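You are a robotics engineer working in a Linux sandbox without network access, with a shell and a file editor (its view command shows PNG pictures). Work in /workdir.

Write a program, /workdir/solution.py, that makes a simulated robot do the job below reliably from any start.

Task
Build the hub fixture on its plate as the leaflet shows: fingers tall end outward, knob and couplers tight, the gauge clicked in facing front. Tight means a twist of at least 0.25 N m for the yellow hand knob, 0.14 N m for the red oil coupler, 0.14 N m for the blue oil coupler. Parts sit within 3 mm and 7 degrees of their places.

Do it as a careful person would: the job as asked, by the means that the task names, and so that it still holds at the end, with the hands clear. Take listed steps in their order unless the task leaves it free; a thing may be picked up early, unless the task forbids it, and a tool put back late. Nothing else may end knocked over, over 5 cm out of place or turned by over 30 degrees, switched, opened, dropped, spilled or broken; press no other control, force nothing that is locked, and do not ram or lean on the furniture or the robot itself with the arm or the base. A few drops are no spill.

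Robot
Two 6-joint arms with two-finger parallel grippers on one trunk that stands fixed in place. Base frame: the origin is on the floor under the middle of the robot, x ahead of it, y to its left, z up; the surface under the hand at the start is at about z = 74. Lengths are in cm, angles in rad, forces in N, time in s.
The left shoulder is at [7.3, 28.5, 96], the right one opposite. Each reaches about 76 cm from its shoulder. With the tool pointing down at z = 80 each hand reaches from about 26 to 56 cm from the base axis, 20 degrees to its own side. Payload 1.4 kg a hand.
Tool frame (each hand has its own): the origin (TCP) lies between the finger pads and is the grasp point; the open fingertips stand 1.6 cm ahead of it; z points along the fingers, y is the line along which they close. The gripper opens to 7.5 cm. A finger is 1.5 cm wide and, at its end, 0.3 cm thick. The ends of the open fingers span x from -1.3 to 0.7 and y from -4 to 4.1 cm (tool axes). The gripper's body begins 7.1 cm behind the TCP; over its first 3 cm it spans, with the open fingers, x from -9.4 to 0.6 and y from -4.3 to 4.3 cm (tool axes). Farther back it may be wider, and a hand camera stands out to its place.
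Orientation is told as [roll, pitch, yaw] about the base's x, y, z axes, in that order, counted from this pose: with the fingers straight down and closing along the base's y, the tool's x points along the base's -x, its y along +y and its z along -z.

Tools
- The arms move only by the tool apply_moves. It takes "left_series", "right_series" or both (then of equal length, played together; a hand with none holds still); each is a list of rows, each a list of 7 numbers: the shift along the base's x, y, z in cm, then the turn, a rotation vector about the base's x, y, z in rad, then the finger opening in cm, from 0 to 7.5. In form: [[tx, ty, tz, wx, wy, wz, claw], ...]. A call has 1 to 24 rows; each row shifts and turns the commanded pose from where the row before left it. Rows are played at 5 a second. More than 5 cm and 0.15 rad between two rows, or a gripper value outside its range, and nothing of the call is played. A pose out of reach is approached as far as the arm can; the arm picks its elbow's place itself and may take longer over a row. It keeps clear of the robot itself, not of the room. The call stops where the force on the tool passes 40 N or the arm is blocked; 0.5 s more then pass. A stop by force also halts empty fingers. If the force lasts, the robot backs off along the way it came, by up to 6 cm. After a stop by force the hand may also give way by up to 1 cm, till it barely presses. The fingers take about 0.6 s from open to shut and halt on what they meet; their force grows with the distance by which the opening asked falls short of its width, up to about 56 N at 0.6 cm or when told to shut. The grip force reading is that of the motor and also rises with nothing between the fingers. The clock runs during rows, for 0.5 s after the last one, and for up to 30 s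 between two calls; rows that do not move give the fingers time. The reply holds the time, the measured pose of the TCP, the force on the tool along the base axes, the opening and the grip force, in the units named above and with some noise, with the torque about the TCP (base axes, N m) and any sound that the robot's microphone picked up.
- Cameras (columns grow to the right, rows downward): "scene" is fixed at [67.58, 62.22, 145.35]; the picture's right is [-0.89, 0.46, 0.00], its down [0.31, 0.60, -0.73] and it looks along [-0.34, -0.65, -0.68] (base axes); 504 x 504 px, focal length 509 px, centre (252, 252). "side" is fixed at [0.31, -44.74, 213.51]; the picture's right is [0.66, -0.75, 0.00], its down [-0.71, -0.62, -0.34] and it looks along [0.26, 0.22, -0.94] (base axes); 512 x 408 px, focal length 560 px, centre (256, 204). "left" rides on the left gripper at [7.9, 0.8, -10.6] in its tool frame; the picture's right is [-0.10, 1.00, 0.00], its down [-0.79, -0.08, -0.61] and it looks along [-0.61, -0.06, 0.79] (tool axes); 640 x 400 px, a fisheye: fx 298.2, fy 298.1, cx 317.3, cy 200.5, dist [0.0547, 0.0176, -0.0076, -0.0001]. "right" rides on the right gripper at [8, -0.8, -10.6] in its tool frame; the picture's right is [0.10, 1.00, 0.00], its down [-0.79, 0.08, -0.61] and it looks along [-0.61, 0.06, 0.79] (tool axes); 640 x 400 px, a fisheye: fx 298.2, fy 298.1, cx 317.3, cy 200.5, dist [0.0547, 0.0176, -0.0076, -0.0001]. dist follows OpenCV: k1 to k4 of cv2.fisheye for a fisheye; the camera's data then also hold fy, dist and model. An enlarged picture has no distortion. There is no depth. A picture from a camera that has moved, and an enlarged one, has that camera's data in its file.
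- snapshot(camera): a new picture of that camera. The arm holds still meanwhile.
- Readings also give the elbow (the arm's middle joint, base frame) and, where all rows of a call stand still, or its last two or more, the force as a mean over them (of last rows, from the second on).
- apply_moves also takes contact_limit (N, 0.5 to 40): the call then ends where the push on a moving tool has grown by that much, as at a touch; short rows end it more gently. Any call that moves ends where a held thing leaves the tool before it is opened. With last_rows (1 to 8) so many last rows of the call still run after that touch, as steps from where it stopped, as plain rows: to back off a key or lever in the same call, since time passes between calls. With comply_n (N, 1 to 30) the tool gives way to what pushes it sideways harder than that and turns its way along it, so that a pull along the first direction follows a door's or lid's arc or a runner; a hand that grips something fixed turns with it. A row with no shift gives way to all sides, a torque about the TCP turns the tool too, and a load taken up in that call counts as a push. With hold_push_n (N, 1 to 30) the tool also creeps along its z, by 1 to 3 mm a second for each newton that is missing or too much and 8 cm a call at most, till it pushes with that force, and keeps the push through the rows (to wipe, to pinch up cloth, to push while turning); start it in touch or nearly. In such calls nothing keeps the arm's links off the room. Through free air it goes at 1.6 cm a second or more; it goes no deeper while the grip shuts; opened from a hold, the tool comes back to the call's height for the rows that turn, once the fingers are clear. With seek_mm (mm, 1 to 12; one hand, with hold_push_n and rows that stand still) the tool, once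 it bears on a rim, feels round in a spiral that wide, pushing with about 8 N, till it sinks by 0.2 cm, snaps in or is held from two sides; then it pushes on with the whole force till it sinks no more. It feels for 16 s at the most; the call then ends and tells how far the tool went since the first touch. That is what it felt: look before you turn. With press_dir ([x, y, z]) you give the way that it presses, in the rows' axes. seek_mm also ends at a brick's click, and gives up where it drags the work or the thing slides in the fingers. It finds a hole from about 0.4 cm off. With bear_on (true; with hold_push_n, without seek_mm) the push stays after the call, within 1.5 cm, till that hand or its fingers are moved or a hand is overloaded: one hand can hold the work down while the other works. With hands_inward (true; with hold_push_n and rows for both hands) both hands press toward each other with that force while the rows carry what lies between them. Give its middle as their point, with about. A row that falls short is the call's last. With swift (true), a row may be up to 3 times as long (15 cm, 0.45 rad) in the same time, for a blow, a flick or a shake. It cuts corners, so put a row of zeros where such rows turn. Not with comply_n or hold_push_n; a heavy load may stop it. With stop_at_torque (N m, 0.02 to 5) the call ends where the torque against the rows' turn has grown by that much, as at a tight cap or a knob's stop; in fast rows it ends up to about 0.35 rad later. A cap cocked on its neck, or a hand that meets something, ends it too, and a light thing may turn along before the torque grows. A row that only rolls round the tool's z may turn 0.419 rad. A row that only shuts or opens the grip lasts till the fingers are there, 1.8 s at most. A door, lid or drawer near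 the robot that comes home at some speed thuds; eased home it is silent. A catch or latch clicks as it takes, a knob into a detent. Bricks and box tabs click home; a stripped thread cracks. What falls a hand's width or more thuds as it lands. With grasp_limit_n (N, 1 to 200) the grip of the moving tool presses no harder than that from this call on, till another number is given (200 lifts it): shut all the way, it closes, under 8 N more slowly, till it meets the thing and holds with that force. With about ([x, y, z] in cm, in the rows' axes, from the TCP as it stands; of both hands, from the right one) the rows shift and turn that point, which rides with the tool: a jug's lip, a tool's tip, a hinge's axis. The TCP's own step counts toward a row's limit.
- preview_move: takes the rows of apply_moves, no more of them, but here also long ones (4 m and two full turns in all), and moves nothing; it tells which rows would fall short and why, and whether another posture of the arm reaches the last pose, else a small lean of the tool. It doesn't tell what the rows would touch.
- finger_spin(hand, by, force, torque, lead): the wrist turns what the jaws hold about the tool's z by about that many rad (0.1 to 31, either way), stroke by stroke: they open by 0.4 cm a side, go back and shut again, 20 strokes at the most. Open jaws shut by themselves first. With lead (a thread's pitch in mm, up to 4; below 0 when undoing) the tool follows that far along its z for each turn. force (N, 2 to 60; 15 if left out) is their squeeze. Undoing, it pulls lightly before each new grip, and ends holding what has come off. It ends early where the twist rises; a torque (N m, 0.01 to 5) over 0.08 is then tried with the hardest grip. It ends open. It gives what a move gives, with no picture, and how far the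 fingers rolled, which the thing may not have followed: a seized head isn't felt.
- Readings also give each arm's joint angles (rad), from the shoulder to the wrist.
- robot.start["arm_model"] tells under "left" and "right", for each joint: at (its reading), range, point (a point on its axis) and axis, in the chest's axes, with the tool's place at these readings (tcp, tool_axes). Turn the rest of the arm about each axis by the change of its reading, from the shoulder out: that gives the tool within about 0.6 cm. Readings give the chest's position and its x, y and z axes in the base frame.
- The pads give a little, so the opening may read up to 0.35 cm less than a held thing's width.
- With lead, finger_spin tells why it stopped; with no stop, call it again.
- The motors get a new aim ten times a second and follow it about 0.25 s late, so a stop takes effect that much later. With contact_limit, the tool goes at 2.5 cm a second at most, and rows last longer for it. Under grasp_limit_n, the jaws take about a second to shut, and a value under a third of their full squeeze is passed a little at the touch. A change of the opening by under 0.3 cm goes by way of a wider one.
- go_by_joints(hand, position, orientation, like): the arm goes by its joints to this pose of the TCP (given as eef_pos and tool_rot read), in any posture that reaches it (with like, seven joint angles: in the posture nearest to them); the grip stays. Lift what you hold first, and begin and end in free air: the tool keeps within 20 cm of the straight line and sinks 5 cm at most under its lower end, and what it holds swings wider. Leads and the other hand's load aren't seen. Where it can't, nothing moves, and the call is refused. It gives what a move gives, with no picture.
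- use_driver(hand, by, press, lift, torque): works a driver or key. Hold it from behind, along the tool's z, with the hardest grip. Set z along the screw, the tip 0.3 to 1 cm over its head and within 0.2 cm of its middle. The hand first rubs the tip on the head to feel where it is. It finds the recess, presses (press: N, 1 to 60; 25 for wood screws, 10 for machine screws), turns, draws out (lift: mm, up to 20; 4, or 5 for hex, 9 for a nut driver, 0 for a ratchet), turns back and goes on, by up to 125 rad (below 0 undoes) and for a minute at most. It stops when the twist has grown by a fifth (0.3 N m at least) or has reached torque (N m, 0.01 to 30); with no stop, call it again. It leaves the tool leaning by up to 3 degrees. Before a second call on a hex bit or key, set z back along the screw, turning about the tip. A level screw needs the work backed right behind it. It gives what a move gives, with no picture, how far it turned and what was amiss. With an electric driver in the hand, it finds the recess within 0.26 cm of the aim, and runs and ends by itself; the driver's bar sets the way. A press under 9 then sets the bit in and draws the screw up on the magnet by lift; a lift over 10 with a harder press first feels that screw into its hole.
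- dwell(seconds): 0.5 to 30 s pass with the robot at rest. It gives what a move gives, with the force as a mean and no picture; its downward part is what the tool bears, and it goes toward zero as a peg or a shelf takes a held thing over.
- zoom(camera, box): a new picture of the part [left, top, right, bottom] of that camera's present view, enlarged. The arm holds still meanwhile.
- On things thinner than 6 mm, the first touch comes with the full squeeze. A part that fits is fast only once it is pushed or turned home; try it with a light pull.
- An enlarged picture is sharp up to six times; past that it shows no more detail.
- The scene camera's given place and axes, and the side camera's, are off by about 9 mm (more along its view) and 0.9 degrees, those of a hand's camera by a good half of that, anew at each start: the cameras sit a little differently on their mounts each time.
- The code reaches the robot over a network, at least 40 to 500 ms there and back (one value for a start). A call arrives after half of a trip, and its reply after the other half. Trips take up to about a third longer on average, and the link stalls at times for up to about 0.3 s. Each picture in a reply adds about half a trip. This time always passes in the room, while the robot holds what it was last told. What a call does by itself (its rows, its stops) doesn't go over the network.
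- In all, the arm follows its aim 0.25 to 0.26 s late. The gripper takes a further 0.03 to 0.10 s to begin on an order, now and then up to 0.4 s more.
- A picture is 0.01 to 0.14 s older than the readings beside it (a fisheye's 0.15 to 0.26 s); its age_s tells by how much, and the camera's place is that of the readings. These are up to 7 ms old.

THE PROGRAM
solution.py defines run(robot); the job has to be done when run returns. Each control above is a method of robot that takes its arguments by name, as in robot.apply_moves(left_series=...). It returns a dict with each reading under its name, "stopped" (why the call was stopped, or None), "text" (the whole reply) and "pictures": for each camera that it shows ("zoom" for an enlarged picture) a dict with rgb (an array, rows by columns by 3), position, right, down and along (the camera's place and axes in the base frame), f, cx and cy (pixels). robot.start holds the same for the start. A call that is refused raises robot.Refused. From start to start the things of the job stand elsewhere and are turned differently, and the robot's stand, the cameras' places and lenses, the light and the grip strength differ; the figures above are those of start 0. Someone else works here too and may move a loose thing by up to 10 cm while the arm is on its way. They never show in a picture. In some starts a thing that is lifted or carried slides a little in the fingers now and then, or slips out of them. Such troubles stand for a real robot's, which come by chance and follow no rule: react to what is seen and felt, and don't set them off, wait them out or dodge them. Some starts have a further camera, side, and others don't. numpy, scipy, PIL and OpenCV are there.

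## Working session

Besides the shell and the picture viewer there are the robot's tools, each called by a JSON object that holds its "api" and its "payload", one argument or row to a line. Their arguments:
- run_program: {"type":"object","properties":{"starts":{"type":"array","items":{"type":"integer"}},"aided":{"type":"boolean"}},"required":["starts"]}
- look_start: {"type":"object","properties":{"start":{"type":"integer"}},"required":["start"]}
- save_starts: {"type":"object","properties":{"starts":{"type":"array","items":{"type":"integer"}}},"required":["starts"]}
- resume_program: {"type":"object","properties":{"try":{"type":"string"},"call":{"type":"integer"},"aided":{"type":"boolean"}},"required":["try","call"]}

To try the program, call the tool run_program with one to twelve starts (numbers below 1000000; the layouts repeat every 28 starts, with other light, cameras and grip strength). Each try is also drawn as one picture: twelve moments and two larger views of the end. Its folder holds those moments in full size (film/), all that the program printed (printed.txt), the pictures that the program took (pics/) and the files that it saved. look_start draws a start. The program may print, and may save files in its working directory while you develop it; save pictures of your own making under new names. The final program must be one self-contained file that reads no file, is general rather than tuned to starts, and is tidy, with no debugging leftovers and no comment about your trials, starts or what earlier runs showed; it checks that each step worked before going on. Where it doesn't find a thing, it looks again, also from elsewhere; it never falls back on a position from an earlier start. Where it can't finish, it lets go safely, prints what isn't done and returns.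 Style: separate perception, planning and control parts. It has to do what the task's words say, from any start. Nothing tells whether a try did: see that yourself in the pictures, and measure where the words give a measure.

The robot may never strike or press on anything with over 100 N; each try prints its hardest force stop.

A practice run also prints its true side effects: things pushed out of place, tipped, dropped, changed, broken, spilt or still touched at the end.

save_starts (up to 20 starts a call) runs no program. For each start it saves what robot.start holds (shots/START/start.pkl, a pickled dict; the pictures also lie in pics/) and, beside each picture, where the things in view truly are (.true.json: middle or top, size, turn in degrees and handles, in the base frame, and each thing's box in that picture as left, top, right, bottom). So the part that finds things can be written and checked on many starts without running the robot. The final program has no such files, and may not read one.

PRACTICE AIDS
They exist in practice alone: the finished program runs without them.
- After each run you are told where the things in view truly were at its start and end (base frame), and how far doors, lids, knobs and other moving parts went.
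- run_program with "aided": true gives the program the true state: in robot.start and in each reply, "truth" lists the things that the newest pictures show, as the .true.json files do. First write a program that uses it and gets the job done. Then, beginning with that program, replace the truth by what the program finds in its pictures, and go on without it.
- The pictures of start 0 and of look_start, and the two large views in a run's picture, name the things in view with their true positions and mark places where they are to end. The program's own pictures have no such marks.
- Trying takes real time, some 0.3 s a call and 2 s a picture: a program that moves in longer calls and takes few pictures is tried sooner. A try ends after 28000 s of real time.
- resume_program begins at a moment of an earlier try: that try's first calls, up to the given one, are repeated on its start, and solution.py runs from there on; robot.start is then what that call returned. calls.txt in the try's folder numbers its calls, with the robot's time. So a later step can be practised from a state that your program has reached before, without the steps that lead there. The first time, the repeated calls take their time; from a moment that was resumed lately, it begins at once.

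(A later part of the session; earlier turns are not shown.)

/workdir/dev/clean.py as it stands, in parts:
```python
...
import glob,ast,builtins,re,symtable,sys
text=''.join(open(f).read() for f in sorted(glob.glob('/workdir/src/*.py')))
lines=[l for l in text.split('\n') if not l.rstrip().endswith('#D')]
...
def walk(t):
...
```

```bash
cd /workdir && sed -n 60,260p src/a_geometry.py | grep -v '^\s*$' | head -150; cat src/b_models.py | grep -v '^\s*$'
```

```text
def upright(x, y, z, yaw=0.0):
    return pose((x, y, z), about_z(yaw))
def yaw_of(frame):
    return math.atan2(frame[1, 0] - frame[0, 1], frame[0, 0] + frame[1, 1])
def lean_of(frame):
    return math.acos(np.clip(frame[2, 2], -1, 1))
def wrap(angle, period=2 * math.pi):
    return (angle + period / 2) % period - period / 2
def unit(vector):
    return vector / np.maximum(np.linalg.norm(vector, axis=-1, keepdims=True), 1e-12)
def twist(step):
    return pose(step[:3], turn(step[3:]))
def twist_of(frame):
    return np.r_[frame[:3, 3], turn_vector(frame[:3, :3])]
def blend(first, second, share):
    swing = turn_vector(second[:3, :3] @ first[:3, :3].T)
    return pose(first[:3, 3] + share * (second[:3, 3] - first[:3, 3]),
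                turn(share * swing) @ first[:3, :3])
def turned(frame, rotation, pivot):
    return pose(pivot + rotation @ (frame[:3, 3] - pivot), rotation @ frame[:3, :3])
def shifted(frame, offset):
    return pose(frame[:3, 3] + offset, frame[:3, :3])
def outside_box(columns, low, high):
    """How far each point, given as a column, lies outside a box."""
    return np.maximum(low[:, None] - columns, columns - high[:, None]).max(axis=0)
class Solid:
    """A convex body, given by its corners."""
    def __init__(self, corners):
        self.corners = np.asarray(corners, float)
        hull = ConvexHull(self.corners)
        planes = np.unique(hull.equations.round(5), axis=0)
        self.normals, self.offsets, self.facets = planes[:, :3], planes[:, 3], self.corners[hull.simplices]
        self.low, self.high, self.volume = self.corners.min(axis=0), self.corners.max(axis=0), hull.volume
    @property
    def centroid(self):
        inner = self.corners.mean(axis=0)
        volumes = np.abs(np.linalg.det(self.facets - inner))
        return np.average((self.facets.sum(axis=1) + inner) / 4, axis=0, weights=volumes)
    def skin(self, spacing):
        """Points all over the surface."""
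        count = math.ceil(np.ptp(self.corners, axis=0).max() / spacing)
        shares = np.array([(a, b, count - a - b) for a in range(count + 1) for b in range(count + 1 - a)]) / count
        points = np.vstack([self.corners, (shares @ self.facets).reshape(-1, 3)])
        return points[np.unique(np.round(points / (0.8 * spacing)), axis=0, return_index=True)[1]]
    def outline(self):
        """The corners and, on a large body, points between them."""
        size = (self.high - self.low).max()
        return self.corners if size < 5 else self.skin(size / 8)
    def distance(self, points):
        """A lower bound of the distance of each point, negative inside."""
        return (self.normals @ points.T + self.offsets[:, None]).max(axis=0)
    def hides(self, eye, points, margin):
        """Which points lie behind the body, grown by the margin, as seen from the eye."""
        height = (self.normals @ eye + self.offsets - margin)[:, None]
        slope = self.normals @ (points - eye).T
        if ((height > 0) & (height + slope > 0)).all(axis=1).any():
            return np.zeros(len(points), bool)
        with np.errstate(divide="ignore", invalid="ignore"):
            share = -height / slope
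        enter = np.where(slope < 0, share, 0).max(axis=0)
        leave = np.where(slope >= 0, share, 1).min(axis=0)
        return np.maximum(enter, 0) < np.minimum(leave, 1)
class Shape:
    """The visible edges of a thing and the convex bodies that it is made of."""
    def __init__(self, spacing):
        self.spacing = spacing
        self.points, self.tangents = np.zeros((0, 3)), np.zeros((0, 3))
        self.walls, self.solids = [], []
    def count(self, length):
        return max(2, round(length / self.spacing))
    def line(self, start, end):
        start, end = np.asarray(start, float), np.asarray(end, float)
        count = self.count(np.linalg.norm(end - start))
        shares = (np.arange(count)[:, None] + 1) / (count + 1)
        self.points = np.vstack([self.points, start + shares * (end - start)])
        self.tangents = np.vstack([self.tangents, np.tile(unit(end - start), (count, 1))])
        return self
    def loop(self, corners):
        for start, end in zip(corners, np.roll(corners, 1, axis=0)):
            self.line(start, end)
        return self
    def ring(self, radius, z, frame=np.eye(4)):
        angles = np.linspace(0, 2 * math.pi, max(14, self.count(6.3 * radius)), endpoint=False)
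        cos, sin = np.cos(angles), np.sin(angles)
        self.points = np.vstack([self.points, carry(frame, np.c_[radius * cos, radius * sin, z + 0 * cos])])
        self.tangents = np.vstack([self.tangents, np.c_[-sin, cos, 0 * cos] @ frame[:3, :3].T])
        return self
    def prism(self, first, second):
        first, second = np.asarray(first, float), np.asarray(second, float)
        self.loop(first).loop(second)
        for start, end in zip(first, second):
            self.line(start, end)
        self.solids.append(Solid(np.vstack([first, second])))
        return self
    def box(self, x0, x1, y0, y1, z0, z1):
        outline = [(x0, y0), (x1, y0), (x1, y1), (x0, y1)]
        return self.prism([(x, y, z0) for x, y in outline], [(x, y, z1) for x, y in outline])
    def lathe(self, *profile, frame=np.eye(4), rims=True, walls=True):
        """A convex round body about the z axis of the frame, from (radius, z) pairs going upward."""
        angles = np.linspace(0, 2 * math.pi, 24, endpoint=False)
        self.solids.append(Solid(carry(frame, [(radius * math.cos(angle), radius * math.sin(angle), z)
                                               for radius, z in profile for angle in angles])))
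        for (low_radius, low), (high_radius, high) in zip(profile, profile[1:]):
            if walls and high - low > 0.3:
                count = self.count(high - low)
                shares = (np.arange(count) + 1) / (count + 1)
                self.walls.append((frame, low_radius + shares * (high_radius - low_radius),
                                   low + shares * (high - low), (high_radius - low_radius) / (high - low)))
        for radius, z in profile if rims else ():
            self.ring(radius, z, frame)
        return self
    def add(self, shape, frame):
        """Take in another shape that stands in this frame."""
        self.points = np.vstack([self.points, carry(frame, shape.points)])
        self.tangents = np.vstack([self.tangents, shape.tangents @ frame[:3, :3].T])
        self.walls += [(frame @ wall[0], *wall[1:]) for wall in shape.walls]
        self.solids += [Solid(carry(frame, solid.corners)) for solid in shape.solids]
        return self
    def edges(self, eye):
        """Points and directions of the edges and outlines, and which of them the eye sees."""
        points, tangents = [self.points], [self.tangents]
        for frame, radii, heights, taper in self.walls:
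            x, y, z = carry(inverse(frame), eye)
            touch = (radii[0] + taper * (z - heights[0])) / max(math.hypot(x, y), 1e-6)
            for sign in (1, -1):
                angle = math.atan2(y, x) + sign * math.acos(min(1.0, max(-1.0, touch)))
                cos, sin = math.cos(angle), math.sin(angle)
                inward = 1.0 if abs(touch) < 1 else 0.5
                points.append(carry(frame, np.c_[inward * radii * cos, inward * radii * sin, heights]))
                tangents.append(np.tile(frame[:3, :3] @ unit(np.array([taper * cos, taper * sin, 1])), (len(radii), 1)))
        points, tangents = np.vstack(points), np.vstack(tangents)
        return points, tangents, ~self.hides(eye, points, -0.012)
    def hides(self, eye, points, margin):
        hidden = np.zeros(len(points), bool)
        for solid in self.solids:
            hidden |= solid.hides(eye, points, margin)
        return hidden
    def room(self, columns, wanted, enough):
        """The least distance that is left beyond what each point (a column) wants, or enough if that is less."""
        for solid in self.solids:
            near = outside_box(columns, solid.low, solid.high) < wanted + enough
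            if near.any():
                enough = min(enough, (solid.distance(columns[:, near].T) - wanted[near]).min())
        return enough
    def corners(self):
        return np.vstack([solid.corners for solid in self.solids])
# =============================================================================
# Models: the hand, the bench, the fixture and its parts
# =============================================================================
TABLE_Z, STAND_EDGE = 74.0, 16.0
OPEN, EMPTY = 7.5, 0.4
PLATE_THICKNESS, MANIFOLD_HEIGHT, STUD_HEIGHT, RACK_HEIGHT = 2.0, 2.5, 9.4, 2.0
DISC_HEIGHT, BOSS_HEIGHT, POCKET_DEPTH, POCKET_MIDDLE = 1.6, 3.2, 1.0, 4.59
DOWEL_HOLES = [(2.105, -5.081), (-2.105, 5.081)]
PIN_HOLES = [(5.081, 2.105), (-5.081, -2.105)]
PORTS = {"red coupler": (-5.8, -14.5), "blue coupler": (0.0, -14.5), "gauge": (5.8, -14.5)}
RACK_SEATS = {"red coupler": 6.1, "blue coupler": 0.0, "gauge": -6.1}
DIAL = np.array([0.0, 0.0, 4.1])
def finger_outline(gap):
    """The edges of both of the gripper's fingers that stand out in the hand's camera."""
    shape = Shape(0.17)
    for sign in (1, -1):
        tip, knee, root, inner_tip, heel, back = (np.array([x, sign * (y + gap / 2), z]) for x, y, z in (
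            (0.532, 0.268, 1.642), (0.508, 0.78, -1.127), (0.573, 2.46, -5.267),
            (0.321, 0.015, 1.806), (-1.29, -0.021, 0.844), (-4.426, 0.18, -2.721)))
        for start, end in ((tip, knee), (knee, root), (inner_tip, heel), (heel, back), (tip, inner_tip)):
            shape.line(0.92 * start + 0.08 * end, 0.08 * start + 0.92 * end)
    return shape
@functools.lru_cache(maxsize=96)
def hand_shape(gap):
    """Fingers, gripper body and wrist in the tool frame."""
    shape = Shape(1.0)
    sections = [(1.8, 0.1, 0.5, 0.27), (0.84, -1.3, 0.55, 0.43), (-1.13, -3.05, 0.55, 0.8),
                (-2.72, -4.45, 0.57, 1.45), (-4.9, -7.4, 0.6, 2.35), (-5.6, -9.4, 0.6, 2.5), (-7.1, -9.4, 0.6, 2.5)]
    for sign in (1, -1):
        loops = [[(back, sign * gap / 2, z), (front, sign * gap / 2, z), (front, sign * (gap / 2 + thick), z),
                  (back, sign * (gap / 2 + thick), z)] for z, back, front, thick in sections]
        for lower, upper in zip(loops, loops[1:]):
            shape.prism(lower, upper)
    shape.box(-9.4, 0.6, -4.3, 4.3, -8.7, -6.9).box(-9.0, -4.4, -3.5, 3.5, -11.3, -8.7)
    return shape.lathe((3.0, -19.0), (3.0, -8.7), frame=pose((-4.4, 0, 0)))
@functools.lru_cache(maxsize=64)
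def hand_skin(gap):
    """Points on the hand and its camera, and the room that each of them should keep."""
    side = [(8.75, -9.8), (10.3, -11.8), (8.45, -13.2), (6.95, -11.2)]
    camera = Shape(1.0).prism(*([(x, y, z) for x, z in side] for y in (-2.1, 2.1))).box(-1.5, 7.5, -1.3, 1.3, -12.4, -11.2)
    points = np.vstack([solid.skin(0.35 if solid.corners[:, 2].min() > -3 else 0.8)
                        for solid in hand_shape(gap).solids + camera.solids])
    if gap <= 1.5:
        points = np.vstack([points, points[np.abs(points[:, 1] - gap / 2) < 0.01] * (1, 0, 1)])
    return points, np.interp(np.linalg.norm(points, axis=1), (2.5, 7, 14), (0.1, 0.3, 0.7))
def plate_shape():
    """The origin is the foot of the stud, x points away from the robot."""
    shape = Shape(0.4).box(-8.5, 8.5, -17, 9, -PLATE_THICKNESS, 0).box(-8, 8, -16.5, -12.5, 0, MANIFOLD_HEIGHT)
    shape.lathe((0.493, 0), (0.493, STUD_HEIGHT), rims=False).ring(0.395, STUD_HEIGHT)
    for x, y in DOWEL_HOLES:
        shape.ring(0.64, 0, upright(x, y, 0))
    for x, y in itertools.product((-7.3, 7.3), (-10, 7.8)):
        shape.ring(0.215, 0.125, upright(x, y, 0))
    for name, (x, y) in PORTS.items():
        for radius in (0.51,) if name == "gauge" else (0.52, 1.5, 1.82):
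            shape.ring(radius, MANIFOLD_HEIGHT, upright(x, y, 0))
    return shape
def rack_shape(half_width, half_length, height, screws, holes=()):
    shape = Shape(0.4).box(-half_width, half_width, -half_length, half_length, 0, height)
    for sign in (1, -1):
        shape.ring(0.215, height + 0.12, upright(0, sign * screws, 0))
        for y in holes:
            shape.ring(0.54, height, upright(0, sign * y, 0))
    return shape
def bar_shape(section, half_length):
    """A long bar along y, in pieces that stay convex in a fisheye's picture."""
    shape, cuts = Shape(5.0), np.linspace(-half_length, half_length, math.ceil(half_length / 7) + 1)
    for ends in zip(cuts, cuts[1:]):
        shape.prism(*([(x, y, z) for x, z in section] for y in ends))
    return shape
def stand_shape():
    """The robot's own beam with the two shoulders on it, in the base frame."""
    shape = bar_shape([(-20, 80.5), (STAND_EDGE, 80.5), (STAND_EDGE, 86), (-20, 86)], 42.5)
    for y in (-30, 30):
        shape.lathe((5.8, 86), (5.8, 104), frame=pose((6, y, 0)))
    return shape
def leaflet_shape(half_width):
    """The origin is the middle of its front edge."""
    return bar_shape([(0, 0), (13.5, 26.5), (19, 0)], half_width)
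def body_shape():
    shape = Shape(0.25).lathe((6.71, 0), (6.8, 0.09), (6.8, DISC_HEIGHT - 0.09), (6.71, DISC_HEIGHT))
    shape.lathe((2.4, DISC_HEIGHT), (2.4, BOSS_HEIGHT - 0.08), (2.32, BOSS_HEIGHT)).ring(1.54, BOSS_HEIGHT)
    for index in range(8):
        shape.loop(carry(upright(0, 0, DISC_HEIGHT, index * 45 * DEG),
                         [(2.98, -0.625, 0), (6.2, -0.625, 0), (6.2, 0.625, 0), (2.98, 0.625, 0)]))
    for holes, radius in ((DOWEL_HOLES, 0.63), (PIN_HOLES, 0.54)):
        for x, y in holes:
            shape.ring(radius, DISC_HEIGHT, upright(x, y, 0))
    return shape
def finger_shape():
    """The tall end lies toward +x."""
    side = [(-1.55, 0), (1.55, 0), (1.55, 3.4), (0.48, 3.4), (-1.55, 1.52)]
    return Shape(0.14).prism(*([(x, y, z) for x, z in side] for y in (-0.59, 0.59)))
def knob_shape():
    corners = [(radius * math.cos(angle), radius * math.sin(angle)) for lobe in range(8)
               for radius, angle in ((2.075, (45 * lobe - 7.5) * DEG), (2.075, (45 * lobe + 7.5) * DEG),
                                     (1.975, (45 * lobe + 22.5) * DEG))]
    shape = Shape(0.15).lathe((0.9, 0), (0.9, 0.4), rims=False).lathe((1.99, 0.4), (1.99, 1.8), rims=False)
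    return shape.ring(0.54, 1.8).loop([(x, y, 0.4) for x, y in corners]).loop([(x, y, 1.8) for x, y in corners])
def coupler_shape():
    """The origin lies under the hexagon; the threaded stem hangs below it."""
    shape = Shape(0.13).lathe((1.19, 0.85), (1.19, 2.68), (1.09, 2.78)).lathe((0.58, 2.78), (0.58, 3.6))
    return shape.lathe((1.25, 0), (1.25, 0.85), rims=False, walls=False).lathe((0.48, -0.9), (0.48, 0))
def gauge_shape():
    """The origin lies under the brass neck, the dial faces -x."""
    case = pose(DIAL, about_y(math.pi / 2))
    shape = Shape(0.18).lathe((2.38, -1.05), (2.48, -0.95), (2.48, 0.9), (2.38, 1.0), frame=case)
    shape.ring(2.19, -1.05, case).ring(0.21, -1.08, case)
    return shape.lathe((0.85, 0), (0.85, 1.8), rims=False).ring(0.85, 0).lathe((0.48, -1.2), (0.48, 0))
ROUND, FULL = 0.0, 2 * math.pi
CLOSINGS = np.array([(0.0, 1.0, 0.0), (1.0, 0.0, 0.0)])
class Kind:
    """A sort of part: its shape, the turn about z after which it is the same again, and how it is held.
    The pads close along its y or, across that, along its x, and find it so wide. Each purchase tells at which x
    they take it when it stands, down to which z they reach, and what that costs.
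    """
    def __init__(self, name, shape, colour, period, widths, purchases, force, weight=0.3, flips=False, mirrors=False):
        self.name, self.shape, self.colour, self.period = name, shape, colour, period
        self.widths, self.purchases, self.force, self.flips, self.mirrors = widths, purchases, force, flips, mirrors
        self.weight, corners = weight, shape.corners
        self.radius, self.height = np.linalg.norm(corners[:, :2], axis=1).max(), corners[:, 2].max()
        self.middle = np.array([0, 0, self.height / 2])
        self.skin = np.vstack([solid.skin(0.8) for solid in shape.solids])
        self.balance = np.average([solid.centroid for solid in shape.solids], axis=0,
                                  weights=[solid.volume for solid in shape.solids])
    def coloured(self, frame):
        """The corners of what shows the part's own colour; polished sides mirror the table instead."""
        corners = carry(frame, self.shape.solids[0].corners if self.name in RACK_SEATS else self.shape.corners)
        return corners[corners[:, 2] > corners[:, 2].mean()] if self.mirrors else corners
    def tipped(self, across, degrees):
        """The pose on the ground, with the middle over the origin, when it is tipped about a line of closing."""
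        tip = turn(degrees * DEG * CLOSINGS[across])
        return pose((*-(tip @ self.middle)[:2], -(self.shape.corners @ tip[2]).min()), tip)
    def basins(self):
        """Each way to rest: the line and the degrees of its tip, and how far it may be off and still sink back."""
        basins = []
        for across in (0, 1) if self.period == FULL else (0,):
            heights = [carry(self.tipped(across, degrees), self.balance)[2] for degrees in range(360)]
            for degrees in range(-140 if self.period == FULL else 0, 91 if self.flips or self.period == FULL else 181):
                back, forth = (next(step for step in range(360) if heights[(degrees + sign * (step + 1)) % 360]
                                    <= heights[(degrees + sign * step) % 360]) for sign in (-1, 1))
                if back and forth and (back + forth > 20 or not degrees):
                    basins.append((across, degrees, -back, forth))
        return basins
    def rests(self, standing):
        """Poses in which it can stand as it is to be fitted, or else rest otherwise, with its middle over the origin."""
        for across, degrees, _, _ in self.basins:
            if standing == (degrees == 0) and (degrees or not across):
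                period = self.period if degrees % 180 == 0 else math.pi if self.flips else FULL
                for yaw in np.arange(0, max(period, 0.01), min(20 * DEG, 0.8 / self.radius)):
                    yield upright(0, 0, 0, yaw) @ self.tipped(across, degrees)
    def attitudes(self):
        """Poses that come near each way in which it can be turned in the air, with its middle at the origin."""
        step = (22.5 if self.period > 1 else 15) * DEG
        for tip in np.arange(0, (0.51 if self.flips else 1.01) * math.pi, step):
            yaws = np.linspace(0, FULL, max(1, round(FULL * math.sin(tip) / step)), endpoint=False)
            for yaw, spin in itertools.product(yaws, np.arange(0, max(self.period, 0.01), step)):
                yield pose(rotation=about_z(yaw) @ about_y(tip) @ about_z(spin)) @ pose(-self.middle)
    def squared(self, frame):
        """The same pose, turned about the part's own axis so that its y lies as level as its symmetry allows."""
        spin = math.atan2(-frame[2, 1], -frame[2, 0])
        return frame @ upright(0, 0, 0, spin - wrap(spin, self.period) if self.period else spin)
    def settled(self, frame, level):
        """The rest on this level that is nearest to a pose."""
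        rest = max((self.tipped(*basin[:2]) for basin in self.basins), key=lambda rest: rest[2, :3] @ frame[2, :3])
        return upright(*carry(frame, self.middle)[:2], level, yaw_of(frame @ inverse(rest))) @ rest
    @functools.lru_cache(maxsize=None)
    def face(self, across):
        """The points of its middle plane at which it has its full width between the pads."""
        steps = np.arange(-3, 7, 0.125)
        points = np.array([side * CLOSINGS[1 - across] + z * UP for side in steps for z in steps])
        half = (np.ptp(self.shape.corners @ CLOSINGS[across]) / 2 - 0.075) * CLOSINGS[across]
        inside = [np.min([solid.distance(points + sign * half) for solid in self.shape.solids], axis=0) < 0
                  for sign in (1, -1)]
        return points[inside[0] & inside[1]]
DOWEL = Kind("dowel", Shape(0.1).lathe((0.48, 0), (0.6, 0.12), (0.6, 2.68), (0.48, 2.8)),
             "steel", ROUND, (1.2, 1.2), [(0, 1.62, 0), (0.35, 1.62, 1.0), (-0.35, 1.62, 1.0), (0, 2.1, 1.2)], 30,
             flips=True, mirrors=True)
BODY = Kind("body", body_shape(), "steel", math.pi, (4.8, 4.8), [(0, 1.85, 0)], 200, 6.0)
FINGER = Kind("finger", finger_shape(), "mauve", FULL, (1.18, 3.1), [(0.4, 1.35, 0), (0.9, 2.0, 0.35), (1.0, 2.4, 0.7)], 200, 0.7)
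PIN = Kind("pin", Shape(0.12).lathe((0.4, 0), (0.48, 0.08), (0.48, 0.87))
           .lathe((0.6, 0.87), (0.695, 0.97), (0.695, 3.58), (0.575, 3.7)),
           "yellow", ROUND, (1.39, 1.39), [(0, 1.9, 0), (0, 2.6, 0.6)], 30)
SPRING = Kind("spring", Shape(0.1).lathe((0.85, 0), (0.85, 2.2)).ring(0.555, 2.2),
              "red", ROUND, (1.7, 1.7), [(0, 0.65, 0), (0.35, 0.65, 0.8), (-0.35, 0.65, 0.8), (0, 1.15, 1.3)], 30, flips=True)
COLLET = Kind("collet", Shape(0.16).lathe((1.49, 0), (1.49, 0.88)).lathe((2.3, 0.88), (2.3, 3.4)).ring(1.025, 3.4),
              "steel", ROUND, (4.6, 4.6), [(0, 1.7, 0)], 30, 1.5, mirrors=True)
CONE = Kind("cone", Shape(0.15).lathe((0.9, 0), (1.9, 1.15), (1.9, 2.05), (1.4, 2.4)).ring(0.59, 2.4),
            "black", ROUND, (3.8, 3.8), [(0, 1.15, 0)], 25, 0.8, mirrors=True)
KNOB = Kind("knob", knob_shape(), "yellow", 45 * DEG, (4.13, 4.13), [(0, 0.35, 0)], 200)
RED_COUPLER = Kind("red coupler", coupler_shape(), "red", ROUND, (2.5, 2.5), [(0, 0.9, 0)], 200, 0.7)
BLUE_COUPLER = Kind("blue coupler", coupler_shape(), "blue", ROUND, (2.5, 2.5), [(0, 0.9, 0)], 200, 0.7)
GAUGE = Kind("gauge", gauge_shape(), "steel", FULL, (4.96, 2.05), [(0, 3.1, 0)], 200, 1.5)
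PLATE = plate_shape()
RACK = rack_shape(1.6, 9.35, RACK_HEIGHT, 8.2)
SPARE_RACK = rack_shape(1.8, 9.55, 1.5, 8.75, (2.25, 6.75))
LEAFLET = leaflet_shape(20.7)
STAND = stand_shape()
BENCH_PLAN = {"rack": (RACK, -14.85, -25.55), "spare rack": (SPARE_RACK, -15.55, 0.75),
              "leaflet": (leaflet_shape(38), 15, 0)}
TABLE_SPAN = np.array([(-23.4, -68.0), (45.5, 60.5)])
DOWEL_DEPTH, PIN_DEPTH, RECESS_FLOOR = 1.4, 0.9, 2.4
SEATS = {
    DOWEL: [pose((x, y, -DOWEL_DEPTH)) for x, y in DOWEL_HOLES],
    BODY: [pose()],
    FINGER: [upright(0, 0, DISC_HEIGHT - POCKET_DEPTH, index * 45 * DEG) @ pose((POCKET_MIDDLE, 0, 0))
             for index in (0, 1, 7, 2, 6, 3, 5, 4)],
    PIN: [pose((x, y, DISC_HEIGHT - PIN_DEPTH)) for x, y in PIN_HOLES],
    SPRING: [pose((0, 0, RECESS_FLOOR))],
    COLLET: [pose((0, 0, RECESS_FLOOR))],
    CONE: [pose((0, 0, 4.7))],
    KNOB: [pose((0, 0, 7.1))],
    **{kind: [pose((*PORTS[kind.name], MANIFOLD_HEIGHT))] for kind in (RED_COUPLER, BLUE_COUPLER, GAUGE)}}
RIMS = {DOWEL: [DOWEL_DEPTH], BODY: [STUD_HEIGHT, 2.8 - DOWEL_DEPTH], FINGER: [POCKET_DEPTH], PIN: [PIN_DEPTH],
        SPRING: [STUD_HEIGHT - RECESS_FLOOR], COLLET: [STUD_HEIGHT - RECESS_FLOOR, SPRING.height, BOSS_HEIGHT - RECESS_FLOOR],
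        CONE: [STUD_HEIGHT - 4.7], KNOB: [STUD_HEIGHT - 7.1], RED_COUPLER: [0.9], BLUE_COUPLER: [0.9], GAUGE: [1.2]}
TIGHT, PITCH = {KNOB: 0.25, RED_COUPLER: 0.14, BLUE_COUPLER: 0.14}, 0.15
FASTENED = [*TIGHT, GAUGE]
COUNTS = {kind: len(seats) for kind, seats in SEATS.items()}
```

```bash
cd /workdir && grep -n ndimage w/clean.py; python - <<'EOF'
import ast,glob
t=open('/workdir/w/clean.py').read();tree=ast.parse(t)
for f in ast.walk(tree):
    if isinstance(f,ast.FunctionDef):
        st={n.id for n in ast.walk(f) if isinstance(n,ast.Name) and isinstance(n.ctx,ast.Store)}|{a.arg for a in f.args.args}
        ld={n.id for n in ast.walk(f) if isinstance(n,ast.Name) and isinstance(n.ctx,ast.Load)}
        if st-ld-{'_','self'}: print('unused',f.name,f.lineno,st-ld-{'_','self'})
import builtins
alln={n.id for n in ast.walk(tree) if isinstance(n,ast.Name) and isinstance(n.ctx,ast.Store)}|{n.name for n in ast.walk(tree) if isinstance(n,(ast.FunctionDef,ast.ClassDef))}|{a.arg for a in ast.walk(tree) if isinstance(a,ast.arg)}
print({n.id for n in ast.walk(tree) if isinstance(n,ast.Name)}-alln-set(dir(builtins)))
for f in sorted(glob.glob('/workdir/src/*.py')):
    for i,l in enumerate(open(f).read().split('\n')):
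        if len(l)>120 and not l.endswith('#D'): print(f[13],i+1,repr(l))
EOF
```

```text
9:from scipy import ndimage
{'np', 'Rotation', 'itertools', 'math', 'functools', 'cv2', 'collections', 'ConvexHull', 'contextlib', 'trouble'}
b 47 '    camera = Shape(1.0).prism(*([(x, y, z) for x, z in side] for y in (-2.1, 2.1))).box(-1.5, 7.5, -1.3, 1.3, -12.4, -11.2)'
b 184 '        """Poses in which it can stand as it is to be fitted, or else rest otherwise, with its middle over the origin."""'
b 224 'FINGER = Kind("finger", finger_shape(), "mauve", FULL, (1.18, 3.1), [(0.4, 1.35, 0), (0.9, 2.0, 0.35), (1.0, 2.4, 0.7)], 200, 0.7)'
b 229 '              "red", ROUND, (1.7, 1.7), [(0, 0.65, 0), (0.35, 0.65, 0.8), (-0.35, 0.65, 0.8), (0, 1.15, 1.3)], 30, flips=True)'
b 262 '        SPRING: [STUD_HEIGHT - RECESS_FLOOR], COLLET: [STUD_HEIGHT - RECESS_FLOOR, SPRING.height, BOSS_HEIGHT - RECESS_FLOOR],'
c 37 '        self.foot = turned(pose(self.trim + errors[FOOT][:3]), turn(errors[FOOT][3:]), self.told_pose(JOINT_MIDDLE)[:3, 3])'
d 232 '    """How well edges suit the picture, made smaller by a factor, when they are moved by each of the shifts in pixels."""'
d 236 '    grain = view.sample(view.grain(shrink), np.float32((pixels[keep] + 0.5) / shrink - 0.5) + np.float32(shifts / shrink)[:, None])'
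e 77 '        for level in TABLE_Z + np.array([PLATE_THICKNESS + MANIFOLD_HEIGHT, PLATE_THICKNESS + DISC_HEIGHT, RACK_HEIGHT, 1.5]):'
e 128 '        if self.room(core, np.zeros(len(core))) > 0 or perched and self.spitted(frame) and self.spitted(self.plate @ SEATS[kind][0]):'
f 77 '            fit = fit_shape(view, kind.shape, shifted(prior, deep * tool[:3, :3] @ ray), stiffness, others=others, prior=prior)'
f 88 '    rolls = [turned(pose(), about_x(sign * degrees * DEG), DIAL) for degrees in (2, 4, 6, 8, 11, 14) for sign in (1, -1)]'
f 119 '    return [(thing.shape, thing.frame) for thing in scene.things(skip) if not vivid or thing is scene.fixed.get("leaflet")'
f 199 '        return [frame for _, frame in sorted((slid(frame, step, steps) for frame in frames), key=lambda entry: -entry[0])]'
f 213 '        return Match(*np.average(marks, axis=0, weights=[fit.count + 1 for fit in fits]), kind, kind.squared(frame), frame)'
f 231 '    rings = np.dstack([hole + radii[:, None, None] * np.c_[np.cos(angles), np.sin(angles)], np.full((18, 24), DISC_HEIGHT)])'
g 63 '    """Joints for a clear look at the target: as nearly as may be from this elevation and this far off the arm\'s heading."""'
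h 41 '        for (x, z, cost), tilt in itertools.product([SHORT_END] if kind is FINGER and across else kind.purchases, TILTS):'
h 53 '            tool = upright(*middle, yaw) @ pose(rotation=about_x(math.asin(way[2]))) @ pad_on((shift, 0, depth), 0, tilt)'
h 89 '        spins = np.arange(0, FULL, 15 * DEG if self.screwed else kind.period or 15 * DEG) if abs(frame[2, 2]) > 0.9 else [0]'
h 96 '            self.variants += [(frame @ pose(max(EARLY, 0.045 * abs(roll)) * UP, about_x(roll * DEG)), 0.6 + 0.25 * abs(roll))'
h 103 '            self.variants += [(variant @ turned(pose(0.01 * abs(roll) * UP), about_x(roll * DEG), 0.75 * kind.height * UP),'
h 108 '        """The hand\'s way off the site for each cm of height: out from under the stand as far as the pads\' plane allows."""'
h 198 '    """A few free spots, apart from each other and new to the part, that suit these arms and are not far from a point."""'
h 322 '            choices.append((abs(tilt) + max(posture_cost(arm.linkage, stops[index]) for index in (0, 2, -1)), arm, tool, stops))'
h 324 '            if cost < np.inf and all(posture_room(scene, arm.linkage, arm.linkage.joints(stop), 0, skip=[part], enough=0.1) > 0'
k 117 '        if kinds and self.visit(self.busy, plan_view(scene, self.busy.linkage, target, 28, 80 * DEG, swing, skip=scene.parts)):'
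k 153 '        self.visit(arm, plan_view(self.scene, arm.linkage, point, 22, 75 * DEG, 0.0, skip=[self.scene.fixed["plate"], *skip]))'
l 134 '        """Lower the open fingers round a part; they may stop short on what it rests on, if they are well below its top."""'
l 242 '            for spot in handy_spots(self.scene, load.part, [arm], arm.tool[:3, 3], int(arm.gap > EMPTY and not arm.opening)):'
m 272 '        fit = max((fit_shape(view, kind.shape, seat @ upright(0, 0, 0, spin), level_stiffness(seat, 0.04, 0.3, 0.02, spread),'
m 273 '                             reaches_for(view, part.middle, 0.6), others) for spin in spins), key=lambda fit: fit.support)'
m 290 '            if swing is not None and not self.visit(arm, plan_view(scene, arm.linkage, top, 20, 55 * DEG, swing, skip=skip)):'
n 37 '            jammed = not (stands(part.frame) and Site(self.scene, kind, part.frame, part=part, bold=True).holds(self.arms))'
```

```bash
cd /workdir && p(){ sed -n "$2" src/$1_*.py; echo ---; }; p d 232,238p; p e 75,80p; p e 122,132p; p f 76,78p; p f 86,90p; p f 117,121p; p f 197,200p; p f 211,214p; p f 230,232p; p g 62,64p; p h 40,43p; p h 52,54p; p h 88,109p; p h 197,199p; p h 320,327p; p m 270,274p
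```

```text
    """How well edges suit the picture, made smaller by a factor, when they are moved by each of the shifts in pixels."""
    if len(pixels) < 8:
        return np.zeros(len(shifts))
    keep = np.linspace(0, len(pixels) - 1, min(len(pixels), 130)).astype(int)
    grain = view.sample(view.grain(shrink), np.float32((pixels[keep] + 0.5) / shrink - 0.5) + np.float32(shifts / shrink)[:, None])
    x, y = normals[keep].T.astype(np.float32)
    across = np.sqrt(np.maximum(grain[..., 0] * (x * x - y * y) + grain[..., 1] * (2 * x * y), 0))
---
        others = [part for part in self.parts if part.kind is not BODY or not part.fitted]
        others += [self.fixed["stand"], self.fixed["leaflet"]]
        for level in TABLE_Z + np.array([PLATE_THICKNESS + MANIFOLD_HEIGHT, PLATE_THICKNESS + DISC_HEIGHT, RACK_HEIGHT, 1.5]):
            below = view.on_level(pixel, level + 0.7) - 0.8 * UP
            if self.room(below[None], np.zeros(1), others) < 0:
                return level
---

        One that is perched on the fixture may have sunk into a hole or, if it has a bore, slid onto the stud.
        """
        kind, frame = match.kind, match.frame
        core = carry(frame, kind.balance + 0.6 * (kind.skin - kind.balance))
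        core = core[core[:, 2] >= np.percentile(core[:, 2], 70 if perched else 0)]
        if self.room(core, np.zeros(len(core))) > 0 or perched and self.spitted(frame) and self.spitted(self.plate @ SEATS[kind][0]):
            self.parts.append(Thing(kind.shape, frame, kind))
            self.parts[-1].confirmed = perched

    def hidden(self, eye, points, skip=(), margin=0.1):
---
            prior = shifted(tool @ turned(held, about_y(swing), TIP), -slide * UP)
            fit = fit_shape(view, kind.shape, shifted(prior, deep * tool[:3, :3] @ ray), stiffness, others=others, prior=prior)
            worth = fit.support - 0.12 * abs(slide) - 0.1 * abs(deep) - 0.15 * bool(swing)
---
def fit_rolled(view, fit, stiffness, others):
    """This fit of the gauge, or a better one in which its round case has rolled between the pads."""
    rolls = [turned(pose(), about_x(sign * degrees * DEG), DIAL) for degrees in (2, 4, 6, 8, 11, 14) for sign in (1, -1)]
    rolled = max((fit_shape(view, GAUGE.shape, fit.frame @ roll, stiffness, (6, 4, 3), others) for roll in rolls),
                 key=lambda each: each.support)
---
    """The known things that may show this colour."""
    vivid = colour in ("yellow", "red", "blue", "pink")
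    return [(thing.shape, thing.frame) for thing in scene.things(skip) if not vivid or thing is scene.fixed.get("leaflet")
            or thing.kind and colour in (thing.kind.colour, {GAUGE: "yellow", FINGER: "pink"}.get(thing.kind))]

---

    def ranked(frames, step, steps):
        return [frame for _, frame in sorted((slid(frame, step, steps) for frame in frames), key=lambda entry: -entry[0])]

---
            frame = agreed(frame, fits)
        marks = [judge(view, kind, fit, paint) for fit, (view, paint, _) in zip(fits, sights)]
        return Match(*np.average(marks, axis=0, weights=[fit.count + 1 for fit in fits]), kind, kind.squared(frame), frame)

---
    radii, angles = np.arange(0.025, 0.9, 0.05), np.arange(24) * 15 * DEG
    rings = np.dstack([hole + radii[:, None, None] * np.c_[np.cos(angles), np.sin(angles)], np.full((18, 24), DISC_HEIGHT)])
    points, eye = carry(inverse(view.frame) @ frame, rings), carry(inverse(frame), view.frame[:3, 3])
---
def plan_view(scene, linkage, target, distance, elevation, swing, gap=OPEN, skip=()):
    """Joints for a clear look at the target: as nearly as may be from this elevation and this far off the arm's heading."""
    heading = math.atan2(*(target - linkage.shoulder)[1::-1])
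---
        across = index % 2 if kind.period == FULL else 0
        for (x, z, cost), tilt in itertools.product([SHORT_END] if kind is FINGER and across else kind.purchases, TILTS):
            yield Grip(pad_on((x, 0, z), yaw, tilt), across, cost)

---
        for shift, tilt in itertools.product(np.arange(-5, 6) * 0.35, TILTS) if abs(way[2]) < 0.75 else ():
            tool = upright(*middle, yaw) @ pose(rotation=about_x(math.asin(way[2]))) @ pad_on((shift, 0, depth), 0, tilt)
            spots = carry(inverse(tool), face)
---
        self.screwed = seat and kind in TIGHT
        spins = np.arange(0, FULL, 15 * DEG if self.screwed else kind.period or 15 * DEG) if abs(frame[2, 2]) > 0.9 else [0]
        self.variants = [(frame @ upright(0, 0, 0, spin), 0.0) for spin in spins]
        if kind.flips and not stands(frame):
            self.variants.append((frame @ pose(2 * kind.middle, about_y(math.pi)), 0.0))
        if seat and not self.screwed and kind not in (BODY, GAUGE):
            self.variants += [(shifted(variant, EARLY * UP), 0.7) for variant, _ in self.variants]
        if kind is FINGER and seat:
            self.variants += [(frame @ pose(max(EARLY, 0.045 * abs(roll)) * UP, about_x(roll * DEG)), 0.6 + 0.25 * abs(roll))
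                              for roll in (-3, 3, -6, 6, -9, 9, -12, 12, -15, 15)]
        elif kind is FINGER and part and stands(frame):
            self.variants = [(frame @ pose(0.01 * abs(roll) * UP, about_z(yaw * DEG) @ about_x(roll * DEG)),
                              0.07 * abs(yaw) + 0.2 * abs(roll))
                             for yaw, roll in itertools.product((0, -10, 10, -20, 20), (0, -6, 6))]
        if bold and part and stands(frame) and kind.widths[0] < 2:
            self.variants += [(variant @ turned(pose(0.01 * abs(roll) * UP), about_x(roll * DEG), 0.75 * kind.height * UP),
                               cost + 0.1 * abs(roll)) for variant, cost in self.variants if cost < 1
                              for roll in (-12, 12, -22, 22)]

    def way(self, tool):
        """The hand's way off the site for each cm of height: out from under the stand as far as the pads' plane allows."""
        out = np.array([np.clip(STAND_EDGE + self.kind.radius + 4 - self.frame[0, 3], 0, 6) / self.rise, 0, 0])
---
def handy_spots(scene, part, arms, near, count):
    """A few free spots, apart from each other and new to the part, that suit these arms and are not far from a point."""
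    spots, room = free_spots(scene, part)
---
            tool = shifted(tool, top - 0.25 * unit(way) - min(carry(tool, PAD), key=lambda corner: corner[2]))
            stops = [shifted(tool, offset) for offset in (HOVER * UP, 2 * UP, *np.linspace(0, way, 4) - 0.6 * UP)]
            choices.append((abs(tilt) + max(posture_cost(arm.linkage, stops[index]) for index in (0, 2, -1)), arm, tool, stops))
        for cost, arm, tool, stops in sorted(choices, key=lambda choice: choice[0]):
            if cost < np.inf and all(posture_room(scene, arm.linkage, arm.linkage.joints(stop), 0, skip=[part], enough=0.1) > 0
                                     for stop in stops):
                return Drag(arm, tool, way)
    return None
---
        seat = self.sight_fixture(view, part.middle) @ part.frame
        spins, spread = (np.arange(0, kind.period, 15 * DEG), 0.15) if kind is KNOB else ([0], 0.02)
        fit = max((fit_shape(view, kind.shape, seat @ upright(0, 0, 0, spin), level_stiffness(seat, 0.04, 0.3, 0.02, spread),
                             reaches_for(view, part.middle, 0.6), others) for spin in spins), key=lambda fit: fit.support)
        shown = min(1.0, shown_share(view, kind, seat, others) / 0.75) * (fit.count > 20)
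---
```

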